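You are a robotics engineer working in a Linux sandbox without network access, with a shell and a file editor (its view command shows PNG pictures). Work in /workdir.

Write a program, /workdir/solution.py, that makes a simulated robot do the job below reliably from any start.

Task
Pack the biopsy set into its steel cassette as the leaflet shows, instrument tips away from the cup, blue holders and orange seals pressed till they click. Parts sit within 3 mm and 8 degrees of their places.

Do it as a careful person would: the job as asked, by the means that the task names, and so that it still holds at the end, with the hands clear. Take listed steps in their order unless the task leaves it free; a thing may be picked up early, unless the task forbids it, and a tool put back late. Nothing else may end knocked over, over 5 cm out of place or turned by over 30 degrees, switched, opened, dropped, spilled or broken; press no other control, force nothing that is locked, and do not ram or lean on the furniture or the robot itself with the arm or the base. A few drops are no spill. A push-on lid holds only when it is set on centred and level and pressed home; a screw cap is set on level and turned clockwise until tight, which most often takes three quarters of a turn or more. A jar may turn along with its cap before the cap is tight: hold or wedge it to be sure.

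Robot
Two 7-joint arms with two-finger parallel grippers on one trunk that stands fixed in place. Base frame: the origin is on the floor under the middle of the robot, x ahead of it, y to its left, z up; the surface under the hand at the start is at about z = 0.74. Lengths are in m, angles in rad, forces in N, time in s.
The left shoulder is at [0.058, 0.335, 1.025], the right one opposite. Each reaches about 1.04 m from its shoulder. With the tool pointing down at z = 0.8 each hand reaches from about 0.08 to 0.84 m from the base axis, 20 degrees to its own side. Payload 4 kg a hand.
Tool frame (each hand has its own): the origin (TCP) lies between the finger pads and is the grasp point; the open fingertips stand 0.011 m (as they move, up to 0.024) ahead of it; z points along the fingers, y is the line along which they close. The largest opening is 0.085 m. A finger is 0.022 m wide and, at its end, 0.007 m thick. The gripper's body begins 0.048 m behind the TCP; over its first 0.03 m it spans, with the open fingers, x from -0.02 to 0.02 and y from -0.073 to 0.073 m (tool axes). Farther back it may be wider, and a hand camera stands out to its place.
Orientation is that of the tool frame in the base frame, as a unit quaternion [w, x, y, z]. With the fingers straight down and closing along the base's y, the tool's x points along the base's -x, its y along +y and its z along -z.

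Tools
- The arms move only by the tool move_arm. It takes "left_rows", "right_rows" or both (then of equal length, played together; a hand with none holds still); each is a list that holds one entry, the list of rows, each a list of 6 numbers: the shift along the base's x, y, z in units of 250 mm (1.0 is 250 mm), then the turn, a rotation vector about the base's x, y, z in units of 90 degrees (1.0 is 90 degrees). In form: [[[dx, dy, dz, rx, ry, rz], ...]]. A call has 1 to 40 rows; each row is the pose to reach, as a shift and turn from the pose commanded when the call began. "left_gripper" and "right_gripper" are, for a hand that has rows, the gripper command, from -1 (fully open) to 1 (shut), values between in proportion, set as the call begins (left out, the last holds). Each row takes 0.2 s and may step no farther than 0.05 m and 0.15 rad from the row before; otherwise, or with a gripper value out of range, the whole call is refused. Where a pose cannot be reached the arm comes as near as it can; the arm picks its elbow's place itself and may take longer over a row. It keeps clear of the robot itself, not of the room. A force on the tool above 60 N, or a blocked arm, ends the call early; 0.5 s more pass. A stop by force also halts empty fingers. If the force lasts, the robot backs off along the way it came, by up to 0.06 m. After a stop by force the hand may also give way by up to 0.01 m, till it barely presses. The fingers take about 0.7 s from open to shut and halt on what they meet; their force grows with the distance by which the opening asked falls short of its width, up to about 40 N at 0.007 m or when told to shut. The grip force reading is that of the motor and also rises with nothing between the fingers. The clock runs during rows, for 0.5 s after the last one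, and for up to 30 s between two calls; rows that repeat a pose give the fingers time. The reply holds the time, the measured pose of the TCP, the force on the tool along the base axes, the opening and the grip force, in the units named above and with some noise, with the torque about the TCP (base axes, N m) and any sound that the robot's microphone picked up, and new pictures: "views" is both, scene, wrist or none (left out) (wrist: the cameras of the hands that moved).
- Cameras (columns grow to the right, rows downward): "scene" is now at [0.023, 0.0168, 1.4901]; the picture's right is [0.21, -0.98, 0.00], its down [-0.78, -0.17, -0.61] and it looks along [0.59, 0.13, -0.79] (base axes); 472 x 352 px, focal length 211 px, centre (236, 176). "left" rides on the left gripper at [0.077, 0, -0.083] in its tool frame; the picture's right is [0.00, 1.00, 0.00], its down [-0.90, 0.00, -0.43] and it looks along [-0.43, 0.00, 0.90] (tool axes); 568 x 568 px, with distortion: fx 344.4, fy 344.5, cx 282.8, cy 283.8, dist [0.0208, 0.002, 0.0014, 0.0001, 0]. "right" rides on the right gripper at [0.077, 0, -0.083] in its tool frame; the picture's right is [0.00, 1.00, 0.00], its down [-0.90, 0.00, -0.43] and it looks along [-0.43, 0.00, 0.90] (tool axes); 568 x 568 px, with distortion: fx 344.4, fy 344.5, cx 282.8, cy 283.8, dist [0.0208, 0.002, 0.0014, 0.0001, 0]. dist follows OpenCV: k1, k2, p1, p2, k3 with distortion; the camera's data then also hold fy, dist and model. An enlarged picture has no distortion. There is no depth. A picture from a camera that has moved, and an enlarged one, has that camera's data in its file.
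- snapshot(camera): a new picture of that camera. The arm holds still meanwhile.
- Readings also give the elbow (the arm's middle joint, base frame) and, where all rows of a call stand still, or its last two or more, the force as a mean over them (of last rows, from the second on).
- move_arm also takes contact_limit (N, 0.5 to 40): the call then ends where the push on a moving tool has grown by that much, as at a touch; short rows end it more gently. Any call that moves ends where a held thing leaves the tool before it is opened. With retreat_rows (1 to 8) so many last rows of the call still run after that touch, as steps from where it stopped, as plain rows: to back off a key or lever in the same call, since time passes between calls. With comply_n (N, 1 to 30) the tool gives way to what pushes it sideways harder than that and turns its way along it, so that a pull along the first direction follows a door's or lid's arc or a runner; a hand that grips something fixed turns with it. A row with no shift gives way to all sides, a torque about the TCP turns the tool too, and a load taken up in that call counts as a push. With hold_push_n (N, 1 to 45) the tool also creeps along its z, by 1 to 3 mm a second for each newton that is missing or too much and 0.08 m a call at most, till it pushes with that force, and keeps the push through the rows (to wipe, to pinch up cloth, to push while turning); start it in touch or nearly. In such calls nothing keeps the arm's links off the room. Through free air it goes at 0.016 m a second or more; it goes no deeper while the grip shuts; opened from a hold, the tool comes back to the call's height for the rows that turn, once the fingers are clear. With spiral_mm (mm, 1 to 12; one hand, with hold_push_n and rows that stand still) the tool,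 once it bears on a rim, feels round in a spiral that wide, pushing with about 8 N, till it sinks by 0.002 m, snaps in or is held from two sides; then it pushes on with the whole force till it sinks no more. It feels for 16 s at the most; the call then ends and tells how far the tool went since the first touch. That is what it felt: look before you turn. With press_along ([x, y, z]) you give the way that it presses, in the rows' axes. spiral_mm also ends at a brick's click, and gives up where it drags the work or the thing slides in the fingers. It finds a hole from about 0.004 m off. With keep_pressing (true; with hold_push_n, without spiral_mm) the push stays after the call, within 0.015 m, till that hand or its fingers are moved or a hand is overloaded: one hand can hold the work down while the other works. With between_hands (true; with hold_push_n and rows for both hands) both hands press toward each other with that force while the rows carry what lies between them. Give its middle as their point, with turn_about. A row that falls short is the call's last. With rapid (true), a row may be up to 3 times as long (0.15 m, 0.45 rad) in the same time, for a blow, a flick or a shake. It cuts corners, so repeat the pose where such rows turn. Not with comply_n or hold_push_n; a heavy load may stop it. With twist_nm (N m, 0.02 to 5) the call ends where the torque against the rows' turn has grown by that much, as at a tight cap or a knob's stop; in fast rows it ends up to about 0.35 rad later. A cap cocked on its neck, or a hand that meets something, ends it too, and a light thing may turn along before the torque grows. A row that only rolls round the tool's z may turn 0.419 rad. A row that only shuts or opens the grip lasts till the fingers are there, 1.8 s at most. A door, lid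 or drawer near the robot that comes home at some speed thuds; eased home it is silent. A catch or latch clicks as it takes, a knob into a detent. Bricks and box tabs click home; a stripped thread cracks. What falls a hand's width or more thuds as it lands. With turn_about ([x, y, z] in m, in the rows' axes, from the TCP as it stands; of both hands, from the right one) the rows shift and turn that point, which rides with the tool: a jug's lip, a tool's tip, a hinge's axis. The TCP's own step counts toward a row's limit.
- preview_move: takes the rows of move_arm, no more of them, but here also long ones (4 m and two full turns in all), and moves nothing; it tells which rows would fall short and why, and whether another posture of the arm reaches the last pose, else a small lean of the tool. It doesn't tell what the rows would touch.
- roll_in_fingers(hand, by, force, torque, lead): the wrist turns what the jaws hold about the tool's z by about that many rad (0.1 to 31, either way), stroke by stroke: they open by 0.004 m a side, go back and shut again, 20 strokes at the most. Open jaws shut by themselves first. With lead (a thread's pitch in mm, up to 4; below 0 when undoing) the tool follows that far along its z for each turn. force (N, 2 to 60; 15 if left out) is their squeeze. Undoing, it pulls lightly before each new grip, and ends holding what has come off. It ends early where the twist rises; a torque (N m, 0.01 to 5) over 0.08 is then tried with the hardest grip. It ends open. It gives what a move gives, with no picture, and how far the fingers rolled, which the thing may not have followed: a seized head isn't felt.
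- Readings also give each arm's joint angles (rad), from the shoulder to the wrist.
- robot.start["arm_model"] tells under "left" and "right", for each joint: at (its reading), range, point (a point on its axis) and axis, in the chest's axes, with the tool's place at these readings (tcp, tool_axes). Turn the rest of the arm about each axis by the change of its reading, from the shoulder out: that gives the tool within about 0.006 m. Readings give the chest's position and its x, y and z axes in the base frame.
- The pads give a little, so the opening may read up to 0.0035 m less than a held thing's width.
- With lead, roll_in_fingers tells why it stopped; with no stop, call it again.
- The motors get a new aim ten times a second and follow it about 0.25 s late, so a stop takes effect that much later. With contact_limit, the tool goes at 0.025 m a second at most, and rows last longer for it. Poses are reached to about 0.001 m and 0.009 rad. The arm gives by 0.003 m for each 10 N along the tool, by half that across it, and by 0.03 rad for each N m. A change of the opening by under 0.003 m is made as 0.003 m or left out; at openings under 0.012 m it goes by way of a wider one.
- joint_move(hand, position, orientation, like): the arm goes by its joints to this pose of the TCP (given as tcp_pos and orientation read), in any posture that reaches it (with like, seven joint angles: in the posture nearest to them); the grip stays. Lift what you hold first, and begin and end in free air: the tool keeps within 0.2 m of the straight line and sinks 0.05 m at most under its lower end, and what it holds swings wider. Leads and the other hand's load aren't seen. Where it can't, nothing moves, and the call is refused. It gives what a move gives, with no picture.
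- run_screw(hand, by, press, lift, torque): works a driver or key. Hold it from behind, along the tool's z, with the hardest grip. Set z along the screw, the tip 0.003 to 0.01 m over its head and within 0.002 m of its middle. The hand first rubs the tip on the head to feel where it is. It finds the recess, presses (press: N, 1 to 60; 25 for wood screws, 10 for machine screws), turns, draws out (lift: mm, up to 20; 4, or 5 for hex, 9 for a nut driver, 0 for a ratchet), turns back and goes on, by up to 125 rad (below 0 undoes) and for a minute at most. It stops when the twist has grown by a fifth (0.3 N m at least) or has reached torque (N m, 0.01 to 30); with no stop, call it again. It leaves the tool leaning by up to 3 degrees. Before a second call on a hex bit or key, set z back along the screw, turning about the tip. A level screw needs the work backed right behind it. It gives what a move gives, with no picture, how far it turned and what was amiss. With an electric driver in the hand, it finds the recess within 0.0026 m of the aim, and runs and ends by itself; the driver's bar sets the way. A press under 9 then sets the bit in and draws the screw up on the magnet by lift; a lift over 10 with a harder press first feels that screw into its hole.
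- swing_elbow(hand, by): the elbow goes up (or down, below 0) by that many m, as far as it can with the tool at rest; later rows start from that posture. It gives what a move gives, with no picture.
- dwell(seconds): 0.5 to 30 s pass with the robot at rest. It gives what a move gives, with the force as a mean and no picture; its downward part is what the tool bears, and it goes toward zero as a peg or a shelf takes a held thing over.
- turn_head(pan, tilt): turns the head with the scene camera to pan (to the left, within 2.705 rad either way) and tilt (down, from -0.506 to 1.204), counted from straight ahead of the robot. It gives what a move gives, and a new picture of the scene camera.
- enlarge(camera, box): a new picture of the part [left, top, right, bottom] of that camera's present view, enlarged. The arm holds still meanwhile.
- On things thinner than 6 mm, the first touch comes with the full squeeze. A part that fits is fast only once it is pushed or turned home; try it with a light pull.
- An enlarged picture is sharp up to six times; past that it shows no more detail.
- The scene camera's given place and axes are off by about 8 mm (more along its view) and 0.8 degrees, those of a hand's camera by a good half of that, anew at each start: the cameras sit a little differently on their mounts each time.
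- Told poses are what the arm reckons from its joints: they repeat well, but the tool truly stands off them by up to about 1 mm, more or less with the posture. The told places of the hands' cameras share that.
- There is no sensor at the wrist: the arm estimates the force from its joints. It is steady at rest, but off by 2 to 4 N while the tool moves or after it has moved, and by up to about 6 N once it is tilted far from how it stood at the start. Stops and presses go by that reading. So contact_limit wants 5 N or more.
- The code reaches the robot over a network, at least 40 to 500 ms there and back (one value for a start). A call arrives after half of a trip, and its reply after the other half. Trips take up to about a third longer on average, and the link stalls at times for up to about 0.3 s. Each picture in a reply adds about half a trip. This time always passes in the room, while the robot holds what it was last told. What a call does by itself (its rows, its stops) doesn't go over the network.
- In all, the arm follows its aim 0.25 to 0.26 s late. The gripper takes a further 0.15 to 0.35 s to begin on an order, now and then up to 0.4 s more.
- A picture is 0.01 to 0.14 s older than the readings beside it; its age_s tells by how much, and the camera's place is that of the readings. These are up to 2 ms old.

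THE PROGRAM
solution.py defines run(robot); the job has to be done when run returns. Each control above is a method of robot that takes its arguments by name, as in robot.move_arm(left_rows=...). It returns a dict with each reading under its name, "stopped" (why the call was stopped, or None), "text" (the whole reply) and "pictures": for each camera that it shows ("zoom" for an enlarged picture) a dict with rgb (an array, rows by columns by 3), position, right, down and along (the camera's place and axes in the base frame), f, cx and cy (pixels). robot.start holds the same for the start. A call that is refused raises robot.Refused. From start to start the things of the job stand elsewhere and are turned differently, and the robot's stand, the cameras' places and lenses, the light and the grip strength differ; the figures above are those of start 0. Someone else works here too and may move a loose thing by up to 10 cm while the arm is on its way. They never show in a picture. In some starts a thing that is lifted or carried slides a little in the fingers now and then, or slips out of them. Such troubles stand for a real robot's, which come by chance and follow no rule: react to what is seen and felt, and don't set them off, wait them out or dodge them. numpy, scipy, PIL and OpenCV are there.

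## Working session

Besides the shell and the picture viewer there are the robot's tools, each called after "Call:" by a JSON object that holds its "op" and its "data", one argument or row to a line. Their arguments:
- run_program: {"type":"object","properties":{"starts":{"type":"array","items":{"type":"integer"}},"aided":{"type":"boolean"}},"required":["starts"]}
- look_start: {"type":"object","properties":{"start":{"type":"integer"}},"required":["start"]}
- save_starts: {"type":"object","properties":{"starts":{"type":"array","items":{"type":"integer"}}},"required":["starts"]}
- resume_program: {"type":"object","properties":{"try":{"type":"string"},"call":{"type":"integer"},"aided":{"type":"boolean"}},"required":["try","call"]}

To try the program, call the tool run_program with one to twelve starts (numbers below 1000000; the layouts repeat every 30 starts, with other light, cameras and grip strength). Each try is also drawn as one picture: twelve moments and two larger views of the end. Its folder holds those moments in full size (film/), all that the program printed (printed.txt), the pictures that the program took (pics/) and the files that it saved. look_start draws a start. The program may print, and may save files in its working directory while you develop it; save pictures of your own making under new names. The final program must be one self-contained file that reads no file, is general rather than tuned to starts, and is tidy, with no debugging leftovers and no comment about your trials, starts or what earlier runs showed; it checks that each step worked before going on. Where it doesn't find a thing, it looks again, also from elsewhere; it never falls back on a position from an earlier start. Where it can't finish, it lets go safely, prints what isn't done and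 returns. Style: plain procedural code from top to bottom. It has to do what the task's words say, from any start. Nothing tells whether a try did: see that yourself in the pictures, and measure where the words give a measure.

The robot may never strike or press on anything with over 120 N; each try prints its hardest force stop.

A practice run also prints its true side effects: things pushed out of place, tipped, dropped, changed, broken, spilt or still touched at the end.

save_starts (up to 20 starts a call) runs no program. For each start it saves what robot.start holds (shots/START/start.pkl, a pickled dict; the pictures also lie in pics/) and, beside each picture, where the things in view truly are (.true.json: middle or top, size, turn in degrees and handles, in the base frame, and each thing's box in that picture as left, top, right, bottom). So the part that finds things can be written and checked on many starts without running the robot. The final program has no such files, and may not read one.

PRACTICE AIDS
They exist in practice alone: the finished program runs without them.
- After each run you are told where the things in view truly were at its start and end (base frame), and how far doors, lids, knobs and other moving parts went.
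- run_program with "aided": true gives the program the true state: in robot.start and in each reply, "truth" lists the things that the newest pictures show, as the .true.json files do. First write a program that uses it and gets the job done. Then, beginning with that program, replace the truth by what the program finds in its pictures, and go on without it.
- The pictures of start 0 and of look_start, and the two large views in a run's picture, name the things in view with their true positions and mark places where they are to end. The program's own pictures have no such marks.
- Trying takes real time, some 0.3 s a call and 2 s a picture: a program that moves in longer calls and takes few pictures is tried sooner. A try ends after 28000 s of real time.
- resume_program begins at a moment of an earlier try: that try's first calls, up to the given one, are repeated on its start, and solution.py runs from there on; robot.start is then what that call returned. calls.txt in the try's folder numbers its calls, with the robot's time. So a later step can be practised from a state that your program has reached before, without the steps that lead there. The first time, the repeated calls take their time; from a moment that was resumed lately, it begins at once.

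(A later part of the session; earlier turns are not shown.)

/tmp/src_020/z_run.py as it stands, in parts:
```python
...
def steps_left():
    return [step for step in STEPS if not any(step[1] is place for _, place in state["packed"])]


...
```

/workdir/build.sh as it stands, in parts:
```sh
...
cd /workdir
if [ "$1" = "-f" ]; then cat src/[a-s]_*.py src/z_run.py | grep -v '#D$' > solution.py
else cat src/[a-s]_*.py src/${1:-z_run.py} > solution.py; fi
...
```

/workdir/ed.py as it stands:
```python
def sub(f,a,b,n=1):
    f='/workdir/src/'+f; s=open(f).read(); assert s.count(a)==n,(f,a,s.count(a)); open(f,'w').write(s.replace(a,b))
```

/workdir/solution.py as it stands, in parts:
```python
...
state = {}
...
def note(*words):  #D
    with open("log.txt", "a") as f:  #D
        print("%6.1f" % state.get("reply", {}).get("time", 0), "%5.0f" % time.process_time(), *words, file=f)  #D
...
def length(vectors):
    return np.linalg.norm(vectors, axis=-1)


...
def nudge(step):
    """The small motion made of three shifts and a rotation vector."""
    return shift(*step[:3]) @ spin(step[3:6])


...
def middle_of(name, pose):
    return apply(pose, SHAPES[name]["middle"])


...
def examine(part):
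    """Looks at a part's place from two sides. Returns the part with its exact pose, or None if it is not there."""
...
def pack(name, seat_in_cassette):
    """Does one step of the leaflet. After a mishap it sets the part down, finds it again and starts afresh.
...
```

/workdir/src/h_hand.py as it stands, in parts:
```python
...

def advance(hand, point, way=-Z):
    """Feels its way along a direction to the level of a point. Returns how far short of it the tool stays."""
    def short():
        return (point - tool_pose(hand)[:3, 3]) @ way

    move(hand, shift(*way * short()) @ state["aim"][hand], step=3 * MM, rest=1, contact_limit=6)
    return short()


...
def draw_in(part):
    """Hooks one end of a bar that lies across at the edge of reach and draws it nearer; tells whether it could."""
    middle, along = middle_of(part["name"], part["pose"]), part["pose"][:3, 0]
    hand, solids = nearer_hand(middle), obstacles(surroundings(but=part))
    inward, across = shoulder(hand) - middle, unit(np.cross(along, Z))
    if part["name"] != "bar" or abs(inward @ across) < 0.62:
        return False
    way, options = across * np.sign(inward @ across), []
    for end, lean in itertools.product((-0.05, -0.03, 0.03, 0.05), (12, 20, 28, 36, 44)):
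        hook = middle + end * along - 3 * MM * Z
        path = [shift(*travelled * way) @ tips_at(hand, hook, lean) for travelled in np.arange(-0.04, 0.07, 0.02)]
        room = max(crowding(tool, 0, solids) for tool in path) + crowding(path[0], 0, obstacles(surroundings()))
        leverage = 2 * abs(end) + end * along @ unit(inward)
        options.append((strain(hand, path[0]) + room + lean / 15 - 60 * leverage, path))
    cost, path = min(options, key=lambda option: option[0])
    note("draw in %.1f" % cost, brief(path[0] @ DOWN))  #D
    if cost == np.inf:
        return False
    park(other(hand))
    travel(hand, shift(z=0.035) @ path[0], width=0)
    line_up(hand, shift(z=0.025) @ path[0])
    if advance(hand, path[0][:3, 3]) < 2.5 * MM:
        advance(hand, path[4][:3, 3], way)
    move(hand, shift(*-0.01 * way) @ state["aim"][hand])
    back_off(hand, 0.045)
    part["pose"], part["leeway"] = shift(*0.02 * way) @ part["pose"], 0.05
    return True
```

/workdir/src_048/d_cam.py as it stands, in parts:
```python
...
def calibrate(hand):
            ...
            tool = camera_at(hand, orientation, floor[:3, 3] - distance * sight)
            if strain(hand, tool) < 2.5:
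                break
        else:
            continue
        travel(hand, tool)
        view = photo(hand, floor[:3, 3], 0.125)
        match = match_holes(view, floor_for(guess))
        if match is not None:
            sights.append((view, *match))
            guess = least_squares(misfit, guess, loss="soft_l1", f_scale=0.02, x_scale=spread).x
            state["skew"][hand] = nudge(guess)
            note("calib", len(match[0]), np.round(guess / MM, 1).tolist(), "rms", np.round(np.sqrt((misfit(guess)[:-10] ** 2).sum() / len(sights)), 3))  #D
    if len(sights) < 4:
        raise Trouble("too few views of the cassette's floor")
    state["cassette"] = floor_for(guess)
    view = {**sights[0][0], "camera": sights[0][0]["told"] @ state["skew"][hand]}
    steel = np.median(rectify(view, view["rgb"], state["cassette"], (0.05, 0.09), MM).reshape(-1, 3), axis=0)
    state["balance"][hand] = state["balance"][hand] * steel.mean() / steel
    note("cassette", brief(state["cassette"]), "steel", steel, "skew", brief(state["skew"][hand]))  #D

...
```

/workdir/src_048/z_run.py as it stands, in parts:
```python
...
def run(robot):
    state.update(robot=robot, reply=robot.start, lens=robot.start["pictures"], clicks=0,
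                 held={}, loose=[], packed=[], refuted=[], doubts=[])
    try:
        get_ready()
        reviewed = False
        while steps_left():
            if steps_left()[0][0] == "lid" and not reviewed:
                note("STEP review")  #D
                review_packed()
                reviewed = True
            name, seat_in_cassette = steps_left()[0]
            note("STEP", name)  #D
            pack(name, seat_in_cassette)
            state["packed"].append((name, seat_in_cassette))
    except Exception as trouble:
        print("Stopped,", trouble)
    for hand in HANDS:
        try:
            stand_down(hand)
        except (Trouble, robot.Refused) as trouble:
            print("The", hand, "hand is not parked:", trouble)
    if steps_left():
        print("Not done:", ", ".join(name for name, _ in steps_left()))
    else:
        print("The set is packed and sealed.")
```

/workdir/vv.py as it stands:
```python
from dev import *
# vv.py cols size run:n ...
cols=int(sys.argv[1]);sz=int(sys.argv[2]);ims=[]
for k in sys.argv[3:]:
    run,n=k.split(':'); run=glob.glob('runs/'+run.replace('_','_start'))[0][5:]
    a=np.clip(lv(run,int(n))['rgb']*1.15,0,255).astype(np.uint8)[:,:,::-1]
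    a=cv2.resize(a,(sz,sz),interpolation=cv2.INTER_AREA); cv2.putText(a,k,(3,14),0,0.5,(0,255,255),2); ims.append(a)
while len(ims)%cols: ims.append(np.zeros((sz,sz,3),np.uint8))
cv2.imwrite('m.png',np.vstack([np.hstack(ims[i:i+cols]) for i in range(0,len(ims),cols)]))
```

```bash
cd /workdir && grep "floor\|calib\|board\|leaflet\|cassette" runs/053_start29/log.txt | sed 's/  */ /g; s/, /,/g' | cut -c1-170 | head -40; echo; grep "floor\|calib\|board\|leaflet" runs/049_start29/log.txt | sed 's/  */ /g; s/, /,/g' | cut -c1-170 | head -30; sed -n '/    if len(sights) < 4/,$p' src/d_cam.py
```

```text
 507.3 1 floor 135 [10.0,17.3] [711.5,-41.1,752.0] [0.0,0.0,0.2]
 510.3 1 calib 129 [-0.1,0.2,-3.0,-0.1,-0.2,-0.0,1.9,-4.8,-3.1,0.0] rms 0.04
 515.0 1 calib 131 [1.9,-3.1,-5.6,2.7,-0.6,-0.4,4.7,-8.6,-0.4,0.2] rms 0.099
 519.1 1 calib 116 [2.3,-4.3,-3.5,2.2,-1.9,0.7,5.5,-9.1,-2.6,-1.0] rms 0.096
 525.4 1 calib 143 [3.2,-3.8,-5.5,1.8,-4.9,0.9,5.0,-8.6,-0.6,-1.8] rms 0.126
 528.8 1 calib 127 [2.6,-3.6,-6.1,1.6,-3.5,2.0,4.8,-8.5,-0.2,-2.6] rms 0.166
 533.0 1 calib 130 [2.4,-3.5,-6.0,1.8,-3.1,2.6,4.7,-8.5,-0.0,-3.1] rms 0.23
 536.8 1 calib 137 [1.9,-3.1,-6.5,2.1,-1.7,2.8,4.5,-8.4,0.6,-3.1] rms 0.258
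 541.7 2 calib 132 [1.8,-2.8,-6.4,2.9,-1.2,2.8,4.3,-8.5,0.5,-3.1] rms 0.275
 541.7 2 cassette [715.9,-49.6,752.5] [0.0,0.0,0.1] steel [179.36711 184.9741 195.5017 ] skew [1.8,-2.8,-6.4] [0.2,-0.1,0.2]
 569.2 2 calib 130 [-0.1,0.1,-3.3,-2.4,1.7,-0.1,2.5,-1.0,-3.2,-5.6] rms 0.061
 573.9 2 calib 125 [-1.0,0.1,-3.2,-2.7,1.7,-3.3,2.0,-0.1,-3.4,-2.7] rms 0.058
 577.9 2 calib 131 [-1.6,2.4,-7.3,-1.5,3.4,-5.3,0.3,-0.8,0.8,-0.6] rms 0.054
 584.3 2 calib 120 [-10.1,-11.8,10.1,-27.4,34.0,-31.0,5.5,0.2,-16.9,29.4] rms 0.79
 587.3 2 calib 129 [-10.1,-13.5,5.4,-35.8,24.8,30.0,4.4,-0.1,-15.1,-31.9] rms 3.771
 591.0 2 calib 127 [-10.1,-15.9,4.5,-43.9,25.2,19.7,3.9,-0.1,-14.5,-20.8] rms 3.585
 594.5 2 calib 128 [-10.3,-13.3,0.3,-41.4,24.3,20.2,2.7,-1.2,-11.1,-22.1] rms 3.361
 599.4 3 calib 116 [-10.7,-12.3,0.6,-39.8,24.7,20.4,2.5,-1.7,-11.6,-21.2] rms 3.801
 599.4 3 cassette [718.4,-51.3,740.9] [0.0,0.0,-1.2] steel [171.85294 175.72363 180.9168 ] skew [-10.7,-12.3,0.6] [-2.3,1.4,1.2]
 615.8 3 board [638.0,-50.1,728.9] [-0.0,0.0,-1.1]
 615.8 13 leaflet [201.3,13.8,0.2] [-0.0,0.0,0.6]

 18.3 1 floor 152 [10.0,17.0] [711.0,-39.1,752.0] [0.0,0.0,0.3]
 21.3 1 calib 153 [-0.1,0.2,-3.1,0.4,-0.3,-0.0,2.5,-7.3,-3.2,0.0] rms 0.06
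 26.1 1 calib 145 [2.2,-2.7,-5.6,4.0,-1.1,-0.7,5.0,-11.1,-0.4,0.6] rms 0.07
 30.0 1 calib 146 [2.3,-3.6,-4.5,2.6,-1.8,1.7,5.4,-11.3,-1.5,-2.1] rms 0.093
 36.3 1 calib 162 [2.8,-4.5,-5.7,-1.2,-3.7,2.2,5.1,-10.9,-0.5,-3.1] rms 0.179
 39.5 1 calib 159 [2.4,-4.3,-6.3,-1.3,-2.7,4.0,4.9,-10.8,-0.1,-4.7] rms 0.203
 43.0 1 calib 155 [2.4,-4.1,-6.1,-0.8,-3.0,4.8,4.8,-10.8,0.0,-5.6] rms 0.248
 46.5 2 calib 156 [2.3,-3.9,-6.3,-0.6,-2.8,4.9,4.8,-10.8,0.2,-5.6] rms 0.25
 51.5 2 calib 154 [2.0,-3.7,-6.2,0.2,-2.0,4.9,4.7,-10.8,0.1,-5.5] rms 0.263
 78.1 2 calib 151 [-0.1,0.1,-3.1,-2.9,1.2,-0.1,2.3,-1.0,-3.1,-4.0] rms 0.054
 82.8 2 calib 149 [-0.7,0.1,-2.9,-2.2,1.1,-3.7,2.2,-0.2,-3.2,-0.8] rms 0.064
 86.9 2 calib 157 [-1.1,1.6,-6.8,-2.9,1.5,-2.4,0.5,-0.7,0.7,-2.2] rms 0.067
 94.0 2 calib 152 [-1.1,0.6,-6.7,-5.8,1.7,-3.5,0.5,-0.7,0.4,-0.7] rms 0.149
 97.3 2 calib 159 [-1.1,0.6,-6.8,-5.7,1.7,-5.6,0.5,-0.7,0.4,1.4] rms 0.143
 100.9 2 calib 150 [-1.0,0.6,-6.8,-5.5,1.5,-5.2,0.6,-0.6,0.3,1.0] rms 0.143
 104.0 2 calib 153 [-1.0,0.8,-7.0,-5.2,1.7,-5.2,0.6,-0.7,0.5,1.0] rms 0.191
 108.9 3 calib 150 [-1.4,0.9,-7.0,-5.0,2.6,-5.1,0.5,-0.6,0.5,1.0] rms 0.218
 125.6 3 board [635.7,-50.4,740.6] [0.0,0.0,0.2]
 125.6 13 leaflet [201.8,13.4,0.1] [-0.0,0.0,-0.4]
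    if len(sights) < 4:
        raise Trouble("too few views of the cassette's floor")
    state["cassette"] = floor_for(guess)
    view = {**sights[0][0], "camera": sights[0][0]["told"] @ state["skew"][hand]}
    steel = np.median(rectify(view, view["rgb"], state["cassette"], (0.05, 0.09), MM).reshape(-1, 3), axis=0)
    state["balance"][hand] = state["balance"][hand] * steel.mean() / steel
    note("cassette", brief(state["cassette"]), "steel", steel, "skew", brief(state["skew"][hand]))  #D


def sight_cassette(view):
    """Corrects the cassette's pose by the holes that a near view shows."""
    floor = state["cassette"]
    spots = floor_holes(view, floor, (0.064, 0.108))
    slip = np.angle(np.exp(2j * np.pi * spots / HOLE_PITCH).sum(axis=0)) / (2 * np.pi) * HOLE_PITCH
    holes = np.round((spots - slip) / HOLE_PITCH) * HOLE_PITCH
    near = length(spots - slip - holes) < 2.5 * MM
    holes, pixels = holes[near], project(view, apply(floor, spots[near]))

    def floor_for(x):
        return floor @ shift(*x[:3] * MM) @ turn(Z, x[3])

    def errors(x):
        return (apply(inverse(floor_for(x)), cast(view, pixels, floor_for(x)[2, 3])) - holes)[:, :2] / MM

    if len(holes) >= 8:
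        x = least_squares(lambda x: np.r_[errors(x).ravel(), x * [0.02, 0.02, 0.5, 0.15]], [*slip / MM, 0],
                          loss="cauchy", f_scale=0.2).x
        agreeing = np.sum(length(errors(x)) < 0.35)
        note("    cassette", len(holes), agreeing, np.round(x, 2).tolist())  #D
        if agreeing >= max(8, len(holes) / 2):
            state["cassette"] = floor_for(x)
```

```bash
cd /workdir && python3 vv.py 4 320 053_29:1 053_29:2 053_29:3 053_29:14 053_29:15 053_29:28 053_29:30 053_29:41
```

```text
(no output)
```

View /workdir/m.png

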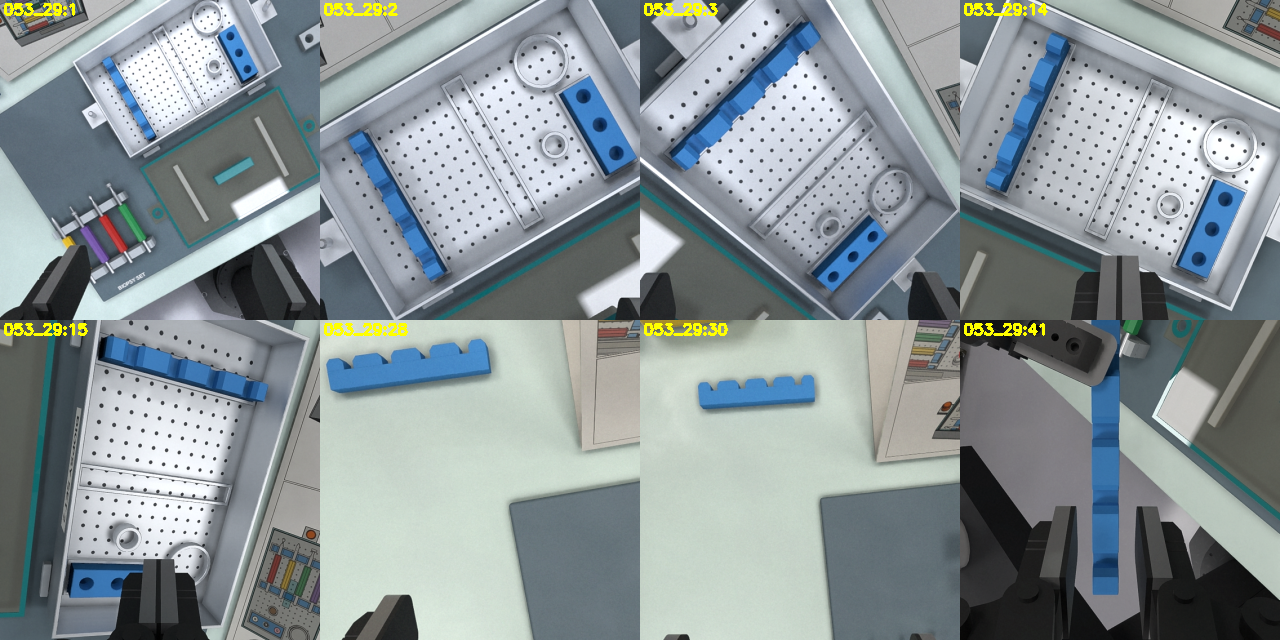

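```bash
cd /workdir && python3 - <<'E'
import glob,re,numpy as np
rows=[]
for f in sorted(glob.glob('runs/0[2-5]*/log.txt')):
    r=[];k=0
    for l in open(f):
        m=re.search(r'calib (\d+) \[(.*?)\] rms ([\d.]+)',l)
        if m:
            g=np.array(eval('['+m.group(2)+']')); 
            rows.append((f[5:-8],k,float(m.group(3)),np.abs(g[:3]).max(),np.abs(g[3:6]).max())); k+=1
        elif 'steel' in l: k=0
print(len(set(r[0] for r in rows)),'runs')
for k in range(8):
    R=sorted((r for r in rows if r[1]==k),key=lambda r:-r[2]); print(k,len(R),[(r[0],r[2]) for r in R[:5]])
print(sorted(rows,key=lambda r:-r[3])[:10])
E
```

```text
160 runs
0 320 [('043_start283', 0.133), ('030_start156', 0.132), ('022_start12', 0.126), ('033_start182', 0.125), ('026_start100', 0.124)]
1 320 [('027_start123', 0.114), ('030_start156', 0.114), ('043_start180', 0.113), ('032_start160', 0.111), ('033_start182', 0.111)]
2 320 [('023_start47', 0.202), ('028_start133', 0.18), ('022_start17', 0.172), ('043_start457', 0.172), ('045_start216', 0.161)]
3 320 [('053_start29', 0.79), ('022_start17', 0.361), ('028_start133', 0.336), ('027_start123', 0.334), ('026_start99', 0.332)]
4 320 [('053_start29', 3.771), ('022_start12', 0.453), ('022_start17', 0.36), ('045_start216', 0.324), ('028_start133', 0.319)]
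5 320 [('053_start29', 3.585), ('022_start12', 0.635), ('045_start217', 0.399), ('024_start45', 0.358), ('043_start457', 0.346)]
6 296 [('053_start29', 3.361), ('043_start457', 0.485), ('045_start217', 0.396), ('023_start45', 0.39), ('024_start45', 0.373)]
7 296 [('053_start29', 3.801), ('045_start217', 0.553), ('043_start457', 0.47), ('023_start45', 0.393), ('028_start133', 0.386)]
[('024_start73', 3, 0.111, np.float64(19.8), np.float64(9.6)), ('024_start73', 4, 0.168, np.float64(19.2), np.float64(13.0)), ('024_start73', 2, 0.089, np.float64(19.0), np.float64(6.3)), ('024_start73', 6, 0.261, np.float64(18.9), np.float64(15.1)), ('024_start73', 7, 0.265, np.float64(18.8), np.float64(15.2)), ('024_start73', 5, 0.214, np.float64(18.7), np.float64(15.1)), ('026_start102', 6, 0.206, np.float64(18.5), np.float64(7.9)), ('026_start102', 7, 0.205, np.float64(18.4), np.float64(7.9)), ('026_start102', 4, 0.168, np.float64(18.3), np.float64(8.3)), ('026_start102', 5, 0.171, np.float64(18.2), np.float64(8.0))]
```

```bash
cd /workdir && sed -n 44,82p /tmp/l.txt | cut -c1-200
```

```text
 736.4 68 photo 34 left
 736.4 71 examine bar 0.89/0 0.89/1 [905.2,294.1,745.5] [63.7,77.3,76.9] T [0.5,0.3,-0.5] yaw -170.0 tilt 90 (est 90.1)
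 736.4 71 settled [905.2,294.1,745.5] [63.7,77.3,76.9] T [0.5,0.3,-0.5] yaw -170.0 tilt 90 (est 90.1)
 736.4 74 draw in -3.7 [936.9,351.9,768.2] [0.2,-36.0,0.6]
 746.5 74 l [937.0,352.1,804.1] [0.2,-36.1,0.8] err [0.1,0.2,0.9] F [-0.6,-0.3,-1.1] w 0.0 33.7
 747.6 74 l [937.5,352.2,794.7] [0.2,-36.1,0.8] err [0.6,0.3,1.5] F [-0.3,-0.2,-2.0] w 0.0 33.4
 748.8 74 l [937.5,352.2,793.2] [0.2,-36.1,0.8] err [1.0,0.4,0.9] F [-1.1,-0.3,-1.3] w 0.0 33.7
 749.9 74 l [936.3,352.4,793.5] [0.2,-36.1,0.8] err [0.1,0.8,1.2] F [-1.6,0.1,-1.9] w 0.0 33.9
 751.0 74 l [936.4,351.7,792.4] [0.1,-35.6,0.2] err [-0.1,0.3,0.3] F [0.0,-0.5,-2.4] w 0.0 33.4
 753.6 74 l [936.7,351.4,769.0] [0.1,-35.6,0.2] err [0.2,0.0,1.1] F [1.5,0.3,-1.9] w 0.0 33.1
 758.5 74 l [880.2,341.4,770.1] [0.2,-35.7,0.3] err [22.0,4.9,2.2] F [0.4,-0.3,1.9] w 0.0 33.6 stopped in row 22 (left hand): the force on the tool changed by as much as was asked; 
 759.2 74 l [889.2,343.0,768.1] [0.2,-35.7,0.3] err [-0.8,-0.3,-2.0] F [-2.4,1.6,-1.5] w 0.0 33.6
 761.1 74 l [889.6,342.7,811.3] [0.1,-35.9,0.3] err [0.4,-0.3,-1.8] F [-0.7,1.3,-1.4] w 0.0 34.1
 763.5 74 l [761.7,237.8,938.7] [-1.5,-22.7,-7.7] err [-0.5,-0.5,0.1] F [0.5,-1.6,-3.4] w 0.0851 0.1
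 764.7 74 photo 35 left
 766.9 75 l [855.4,356.1,936.0] [0.2,-28.1,1.3] err [-0.2,-0.1,0.3] F [0.8,0.7,-0.9] w 0.0851 0.0
 768.2 75 photo 36 left
 768.2 77 examine bar 0.84/0 0.84/1 [888.3,287.5,745.5] [50.5,92.5,92.4] T [1.0,-0.3,-0.5] yaw -147.0 tilt 90 (est 90.0)
 768.2 77 settled [888.3,287.5,745.5] [50.5,92.5,92.4] T [1.0,-0.3,-0.5] yaw -147.0 tilt 90 (est 90.0)
 768.2 80 plan bar 11.24 4 | pinch left g34 7.6 [863,340,771,-40,6,115] | meeting left g34 0.5 [546,34,903,-50,18,15] | take right g7 0.1 [507,-25,905,47,-3,22] | seat right g7 0.0 [712,-57,776,0,-16,
 768.2 80 draw in -5.3 [899.4,355.0,768.7] [-0.0,-28.0,-0.1]
 776.1 80 l [899.2,355.2,804.3] [-0.2,-27.7,-0.0] err [-0.2,0.2,0.6] F [-1.1,0.8,-1.5] w 0.0 33.7
 777.2 80 l [899.9,354.8,794.4] [-0.1,-27.8,-0.0] err [0.5,-0.2,0.7] F [-1.0,0.1,-1.2] w 0.0 34.3
 779.1 80 l [898.9,354.7,793.2] [-0.1,-27.8,-0.0] err [-0.2,-0.3,-0.1] F [0.0,-1.3,-0.1] w 0.0 33.9
 780.3 80 l [898.8,354.7,793.2] [0.2,-28.4,-0.0] err [-0.6,-0.5,-0.3] F [-0.5,-0.1,-2.0] w 0.0 33.9
 781.4 80 l [899.1,355.1,793.1] [-0.1,-28.0,-0.3] err [-0.7,-0.3,-0.7] F [0.5,0.7,-2.0] w 0.0 33.8
 784.0 80 l [899.5,355.2,769.0] [-0.1,-27.9,-0.3] err [-0.3,-0.2,-0.4] F [0.8,1.5,0.3] w 0.0 33.9
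 789.1 80 l [845.5,321.3,770.8] [-0.2,-27.8,-0.5] err [13.3,9.2,1.4] F [-2.1,1.1,0.3] w 0.0 33.6 stopped in row 23 (left hand): the force on the tool changed by as much as was asked; 
 790.6 80 l [857.1,327.4,771.1] [-0.1,-27.9,-0.3] err [3.2,0.7,0.3] F [-0.5,0.5,-1.9] w 0.0 33.2
 793.1 80 l [859.1,328.0,814.3] [-0.1,-28.0,-0.3] err [2.0,0.6,-1.8] F [-1.1,0.6,0.3] w 0.0 33.8
 795.4 80 l [763.9,219.2,943.0] [-1.3,-18.1,-9.2] err [-0.4,0.2,0.7] F [0.3,1.4,0.4] w 0.0851 0.2
 796.6 80 photo 37 left
 798.5 80 l [795.7,356.6,942.4] [0.5,-18.1,1.8] err [-0.1,0.2,0.1] F [0.0,-0.3,-2.1] w 0.0851 0.0
 799.7 80 photo 38 left
 799.7 83 examine bar 0.89/0 0.89/1 [870.2,272.2,745.6] [37.0,104.1,104.7] T [0.5,0.1,-0.3] yaw -129.0 tilt 90 (est 89.6)
 799.7 83 settled [870.2,272.2,745.6] [37.0,104.1,104.7] T [0.5,0.1,-0.3] yaw -129.0 tilt 90 (est 89.6)
 799.7 86 plan bar 4.01 4 | pick left g35 0.5 [835,316,767,-30,10,138] | meeting left g35 0.4 [544,33,903,-49,11,19] | take right g7 0.1 [507,-25,905,47,-3,22] | seat right g7 0.0 [712,-57,776,0,-16,-
 799.7 86 opens 8
 810.2 86 l [833.4,317.4,817.0] [-28.8,8.1,132.2] err [0.1,0.3,-0.2] F [0.5,1.0,-1.2] w 0.0308 0.0
```

```bash
cd /workdir && python3 - <<'E'
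from ed import sub
sub('h_hand.py','def advance(hand, point, way=-Z):','def advance(hand, point, way=-Z, touch=6):')
sub('h_hand.py','rest=1, contact_limit=6)','rest=1, contact_limit=touch)')
sub('h_hand.py','advance(hand, path[4][:3, 3], way)','advance(hand, path[4][:3, 3], way, touch=12)')
sub('d_cam.py','''        if match is not None:
            sights.append((view, *match))
            guess = least_squares(misfit, guess, loss="soft_l1", f_scale=0.02, x_scale=spread).x
            state["skew"][hand] = nudge(guess)
            note(''','''        if match is None:
            continue
        sights.append((view, *match))
        fit = least_squares(misfit, guess, loss="soft_l1", f_scale=0.02, x_scale=spread)
        if length(fit.fun[:-len(guess)]) > 0.6 * np.sqrt(len(sights)):  # This view disagrees with the others.
            sights.pop()
        else:
            guess, state["skew"][hand] = fit.x, nudge(fit.x)
            note(''')
s=open('src/z_run.py').read()
s=s.replace('while steps_left():','while steps_left()[0][0] in ("bar", "block"):').replace('''            pack(name, seat_in_cassette)
''','''            if name == "bar" and len(state["packed"]) == 1 and state["cassette"][0, 3] < 0.9:
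                bar = max((p for p in state["loose"] if p["name"] == "bar"), key=lambda p: middle_of("bar", p["pose"])[0])
                bar = examine(bar)
                if bar and middle_of("bar", bar["pose"])[0] < 0.835:
                    note("FORCED", draw_in(bar))
                    examine(bar)
            pack(name, seat_in_cassette)
''')
open('src/t_far2.py','w').write(s)
E
./build.sh t_far2.py; sed -i 's/abs(inward @ across) < 0.62/abs(inward @ across) < 0.3/' solution.py
```

```text
1906 solution.py
```

Call:
{"op": "run_program", "data": {
  "starts": [49,51,56,34,59,89],
  "aided": true
}}

```text
start 49: the program ran to its end; ended at 502 s after 237 calls; force stops 0; side effects: none; picture: runs/054_start49/film.png
truly, at the start (base frame, m): ball probe middle [0.518, 0.204, 0.765], turned 180.0 degrees; blunt obturator middle [0.518, 0.272, 0.765], turned 180.0 degrees; tissue tamper middle [0.518, 0.17, 0.765], turned 180.0 degrees; depth gauge middle [0.517, 0.239, 0.765], turned -180.0 degrees; white guide bush middle [0.61, -0.225, 0.762], turned -90.0 degrees; black guide bush middle [0.61, -0.265, 0.762], turned -90.0 degrees; pink guide bush middle [0.755, -0.391, 0.754], turned 130.0 degrees; small steel cup middle [0.735, -0.341, 0.754], turned -18.0 degrees; steam indicator vial middle [0.386, 0.084, 0.756], turned 76.0 degrees; cassette lid middle [0.502, 0.0, 0.766], turned -90.0 degrees; notched silicone bar middle [0.765, 0.263, 0.753], turned 0.0 degrees; notched silicone bar middle [0.547, 0.362, 0.746], turned 58.0 degrees; silicone guide block middle [0.678, -0.227, 0.755], turned 126.0 degrees; tamper seal middle [0.423, -0.321, 0.748], turned -82.0 degrees; tamper seal middle [0.645, -0.334, 0.748],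 turned 141.0 degrees; biopsy set board middle [0.585, 0.0, 0.755], turned -90.0 degrees
truly, at the end (base frame, m): ball probe middle [0.518, 0.204, 0.765], turned 180.0 degrees; blunt obturator middle [0.518, 0.272, 0.765], turned -180.0 degrees; tissue tamper middle [0.518, 0.17, 0.765], turned -180.0 degrees; depth gauge middle [0.518, 0.239, 0.765], turned -180.0 degrees; white guide bush middle [0.61, -0.225, 0.762], turned -90.0 degrees; small steel cup middle [0.735, -0.341, 0.754], turned -18.0 degrees; steam indicator vial middle [0.386, 0.084, 0.756], turned 76.0 degrees; cassette lid middle [0.502, 0.0, 0.766], turned -90.0 degrees; notched silicone bar middle [0.665, -0.006, 0.764], turned -90.0 degrees; notched silicone bar middle [0.665, 0.078, 0.764], turned 90.0 degrees; silicone guide block middle [0.641, -0.086, 0.76], turned 90.0 degrees; tamper seal middle [0.423, -0.321, 0.748], turned -82.0 degrees
Mishap with the bar: the fingers missed it
Not done: purple gauge, green tamper, yellow obturator, red probe, white bush, black bush, pink bush, vial, cup, lid, seal, seal

start 51: the program ran to its end; ended at 458 s after 232 calls; force stops 0; side effects: none; picture: runs/054_start51/film.png
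truly, at the start (base frame, m): ball probe middle [0.568, 0.154, 0.765], turned 180.0 degrees; blunt obturator middle [0.568, 0.222, 0.765], turned 180.0 degrees; tissue tamper middle [0.568, 0.12, 0.765], turned 180.0 degrees; depth gauge middle [0.567, 0.189, 0.765], turned -180.0 degrees; white guide bush middle [0.66, -0.275, 0.762], turned -90.0 degrees; black guide bush middle [0.683, -0.349, 0.754], turned -150.0 degrees; pink guide bush middle [0.868, -0.367, 0.754], turned -98.0 degrees; small steel cup middle [0.543, -0.29, 0.762], turned -150.0 degrees; steam indicator vial middle [0.454, -0.173, 0.756], turned 92.0 degrees; cassette lid middle [0.552, -0.05, 0.766], turned -90.0 degrees; notched silicone bar middle [0.812, 0.218, 0.753], turned 0.0 degrees; notched silicone bar middle [0.725, 0.15, 0.759], turned -90.0 degrees; silicone guide block middle [0.745, -0.305, 0.755], turned -90.0 degrees; tamper seal middle [0.524, -0.378, 0.748], turned -177.0 degrees; tamper seal middle [0.453, -0.227, 0.751], turned -120.0 degrees; biopsy set board middle [0.635, -0.05, 0.755], turned -90.0 degrees
truly, at the end (base frame, m): ball probe middle [0.568, 0.154, 0.765], turned 180.0 degrees; blunt obturator middle [0.568, 0.222, 0.765], turned -180.0 degrees; tissue tamper middle [0.568, 0.12, 0.765], turned -180.0 degrees; depth gauge middle [0.568, 0.189, 0.765], turned -180.0 degrees; white guide bush middle [0.66, -0.275, 0.762], turned -90.0 degrees; pink guide bush middle [0.868, -0.367, 0.754], turned -98.0 degrees; small steel cup middle [0.543, -0.29, 0.762], turned -150.0 degrees; steam indicator vial middle [0.454, -0.173, 0.756], turned 92.0 degrees; cassette lid middle [0.552, -0.05, 0.766], turned -90.0 degrees; notched silicone bar middle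 [0.715, 0.028, 0.764], turned 90.0 degrees; notched silicone bar middle [0.715, -0.056, 0.764], turned -90.0 degrees; silicone guide block middle [0.691, -0.136, 0.76], turned -90.0 degrees; tamper seal middle [0.524, -0.378, 0.748], turned -177.0 degrees; tamper seal middle [0.454, -0.227, 0.751], turned -121.0 degrees
Not done: purple gauge, green tamper, yellow obturator, red probe, white bush, black bush, pink bush, vial, cup, lid, seal, seal

start 56: the program ran to its end; ended at 379 s after 205 calls; force stops 0; side effects: none; picture: runs/054_start56/film.png
truly, at the start (base frame, m): ball probe middle [0.468, 0.154, 0.765], turned 180.0 degrees; blunt obturator middle [0.468, 0.222, 0.765], turned 180.0 degrees; tissue tamper middle [0.468, 0.12, 0.765], turned 180.0 degrees; depth gauge middle [0.467, 0.189, 0.765], turned -180.0 degrees; white guide bush middle [0.56, -0.275, 0.762], turned -90.0 degrees; black guide bush middle [0.56, -0.315, 0.762], turned -90.0 degrees; pink guide bush middle [0.791, -0.314, 0.754], turned -41.0 degrees; small steel cup middle [0.408, -0.421, 0.754], turned -35.0 degrees; steam indicator vial middle [0.739, -0.334, 0.756], turned 66.0 degrees; cassette lid middle [0.452, -0.05, 0.766], turned -90.0 degrees; notched silicone bar middle [0.757, 0.272, 0.746], turned -143.0 degrees; notched silicone bar middle [0.625, 0.15, 0.759], turned -90.0 degrees; silicone guide block middle [0.632, -0.349, 0.754], turned -134.0 degrees; tamper seal middle [0.481, -0.395, 0.748], turned -44.0 degrees; tamper seal middle [0.484, -0.3, 0.756], turned -1.0 degrees; biopsy set board middle [0.535, -0.05, 0.755], turned -90.0 degrees
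truly, at the end (base frame, m): ball probe middle [0.468, 0.154, 0.765], turned 180.0 degrees; blunt obturator middle [0.468, 0.222, 0.765], turned -180.0 degrees; tissue tamper middle [0.468, 0.12, 0.765], turned -180.0 degrees; depth gauge middle [0.468, 0.189, 0.765], turned -180.0 degrees; small steel cup middle [0.408, -0.421, 0.754], turned -35.0 degrees; cassette lid middle [0.452, -0.05, 0.766], turned -90.0 degrees; notched silicone bar middle [0.615, 0.028, 0.764], turned 90.0 degrees; notched silicone bar middle [0.615, -0.056, 0.764], turned -90.0 degrees; silicone guide block middle [0.591, -0.136, 0.76], turned -90.0 degrees; tamper seal middle [0.481, -0.395, 0.748], turned -44.0 degrees; tamper seal middle [0.484, -0.3, 0.756], turned 0.0 degrees
Not done: purple gauge, green tamper, yellow obturator, red probe, white bush, black bush, pink bush, vial, cup, lid, seal, seal

start 34: the program ran to its end; ended at 517 s after 268 calls; force stops 0; side effects: none; picture: runs/054_start34/film.png
truly, at the start (base frame, m): ball probe middle [0.568, 0.254, 0.765], turned 180.0 degrees; blunt obturator middle [0.568, 0.322, 0.765], turned 180.0 degrees; tissue tamper middle [0.568, 0.22, 0.765], turned 180.0 degrees; depth gauge middle [0.567, 0.289, 0.765], turned -180.0 degrees; white guide bush middle [0.66, -0.175, 0.762], turned -90.0 degrees; black guide bush middle [0.675, -0.231, 0.762], turned 171.0 degrees; pink guide bush middle [0.566, -0.312, 0.754], turned -18.0 degrees; small steel cup middle [0.862, -0.29, 0.754], turned 47.0 degrees; steam indicator vial middle [0.448, 0.056, 0.756], turned 50.0 degrees; cassette lid middle [0.552, 0.05, 0.766], turned -90.0 degrees; notched silicone bar middle [0.572, 0.425, 0.746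], turned -6.0 degrees; notched silicone bar middle [0.784, 0.424, 0.746], turned -34.0 degrees; silicone guide block middle [0.745, -0.205, 0.755], turned -90.0 degrees; tamper seal middle [0.438, 0.175, 0.748], turned -148.0 degrees; tamper seal middle [0.434, -0.144, 0.748], turned -118.0 degrees; biopsy set board middle [0.635, 0.05, 0.755], turned -90.0 degrees
truly, at the end (base frame, m): ball probe middle [0.568, 0.254, 0.765], turned 180.0 degrees; blunt obturator middle [0.568, 0.322, 0.765], turned -180.0 degrees; tissue tamper middle [0.567, 0.22, 0.765], turned 180.0 degrees; depth gauge middle [0.568, 0.289, 0.765], turned -180.0 degrees; small steel cup middle [0.862, -0.29, 0.754], turned 47.0 degrees; steam indicator vial middle [0.448, 0.056, 0.756], turned 50.0 degrees; cassette lid middle [0.552, 0.05, 0.766], turned -90.0 degrees; notched silicone bar middle [0.715, 0.128, 0.764], turned 90.0 degrees; notched silicone bar middle [0.715, 0.044, 0.764], turned 90.0 degrees; silicone guide block middle [0.691, -0.036, 0.76], turned -90.0 degrees; tamper seal middle [0.438, 0.175, 0.748], turned -148.0 degrees; tamper seal middle [0.434, -0.144, 0.748], turned -118.0 degrees
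Mishap with the block: it is no longer there
Mishap with the bar: it is no longer there
Mishap with the bar: it slipped out of the fingers
Not done: purple gauge, green tamper, yellow obturator, red probe, white bush, black bush, pink bush, vial, cup, lid, seal, seal

start 59: the program ran to its end; ended at 468 s after 223 calls; force stops 0; side effects: none; picture: runs/054_start59/film.png
truly, at the start (base frame, m): ball probe middle [0.568, 0.154, 0.765], turned 180.0 degrees; blunt obturator middle [0.568, 0.222, 0.765], turned 180.0 degrees; tissue tamper middle [0.568, 0.12, 0.765], turned 180.0 degrees; depth gauge middle [0.567, 0.189, 0.765], turned -180.0 degrees; white guide bush middle [0.66, -0.275, 0.762], turned -90.0 degrees; black guide bush middle [0.721, -0.355, 0.746], turned -13.0 degrees; pink guide bush middle [0.433, -0.355, 0.754], turned -69.0 degrees; small steel cup middle [0.903, -0.294, 0.754], turned -101.0 degrees; steam indicator vial middle [0.584, -0.441, 0.756], turned -125.0 degrees; cassette lid middle [0.552, -0.05, 0.766], turned -90.0 degrees; notched silicone bar middle [0.842, 0.256, 0.746], turned 177.0 degrees; notched silicone bar middle [0.703, 0.288, 0.746], turned -63.0 degrees; silicone guide block middle [0.745, -0.305, 0.755], turned -90.0 degrees; biopsy set board middle [0.635, -0.05, 0.755], turned -90.0 degrees; instrument cassette middle [0.715, -0.05, 0.775], turned -90.0 degrees
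truly, at the end (base frame, m): ball probe middle [0.568, 0.154, 0.765], turned 180.0 degrees; blunt obturator middle [0.568, 0.222, 0.765], turned -180.0 degrees; tissue tamper middle [0.568, 0.12, 0.765], turned -180.0 degrees; depth gauge middle [0.568, 0.189, 0.765], turned -180.0 degrees; pink guide bush middle [0.433, -0.355, 0.754], turned -69.0 degrees; small steel cup middle [0.903, -0.294, 0.754], turned -101.0 degrees; cassette lid middle [0.552, -0.05, 0.766], turned -90.0 degrees; notched silicone bar middle [0.715, -0.055, 0.764], turned 90.0 degrees; notched silicone bar middle [0.716, 0.029, 0.764], turned -90.0 degrees; silicone guide block middle [0.691, -0.135, 0.76], turned -90.0 degrees
Not done: purple gauge, green tamper, yellow obturator, red probe, white bush, black bush, pink bush, vial, cup, lid, seal, seal

start 89: the program ran to its end; ended at 480 s after 233 calls; force stops 0; side effects: none; picture: runs/054_start89/film.png
truly, at the start (base frame, m): ball probe middle [0.568, 0.154, 0.765], turned 180.0 degrees; blunt obturator middle [0.568, 0.222, 0.765], turned 180.0 degrees; tissue tamper middle [0.568, 0.12, 0.765], turned 180.0 degrees; depth gauge middle [0.567, 0.189, 0.765], turned -180.0 degrees; white guide bush middle [0.66, -0.275, 0.762], turned -90.0 degrees; black guide bush middle [0.721, -0.355, 0.746], turned -13.0 degrees; pink guide bush middle [0.433, -0.355, 0.754], turned -69.0 degrees; small steel cup middle [0.903, -0.294, 0.754], turned -101.0 degrees; steam indicator vial middle [0.584, -0.441, 0.756], turned -125.0 degrees; cassette lid middle [0.552, -0.05, 0.766], turned -90.0 degrees; notched silicone bar middle [0.842, 0.256, 0.746], turned 177.0 degrees; notched silicone bar middle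 [0.703, 0.288, 0.746], turned -63.0 degrees; silicone guide block middle [0.745, -0.305, 0.755], turned -90.0 degrees; tamper seal middle [0.755, -0.417, 0.748], turned 149.0 degrees; biopsy set board middle [0.635, -0.05, 0.755], turned -90.0 degrees; instrument cassette middle [0.715, -0.05, 0.775], turned -90.0 degrees
truly, at the end (base frame, m): ball probe middle [0.568, 0.154, 0.765], turned 180.0 degrees; blunt obturator middle [0.568, 0.222, 0.765], turned -180.0 degrees; tissue tamper middle [0.568, 0.12, 0.765], turned -180.0 degrees; depth gauge middle [0.568, 0.189, 0.765], turned -180.0 degrees; pink guide bush middle [0.433, -0.355, 0.754], turned -69.0 degrees; small steel cup middle [0.903, -0.294, 0.754], turned -101.0 degrees; cassette lid middle [0.552, -0.05, 0.766], turned -90.0 degrees; notched silicone bar middle [0.715, 0.028, 0.764], turned 90.0 degrees; notched silicone bar middle [0.715, -0.056, 0.764], turned -90.0 degrees; silicone guide block middle [0.691, -0.136, 0.76], turned -90.0 degrees
Not done: purple gauge, green tamper, yellow obturator, red probe, white bush, black bush, pink bush, vial, cup, lid, seal, seal
```

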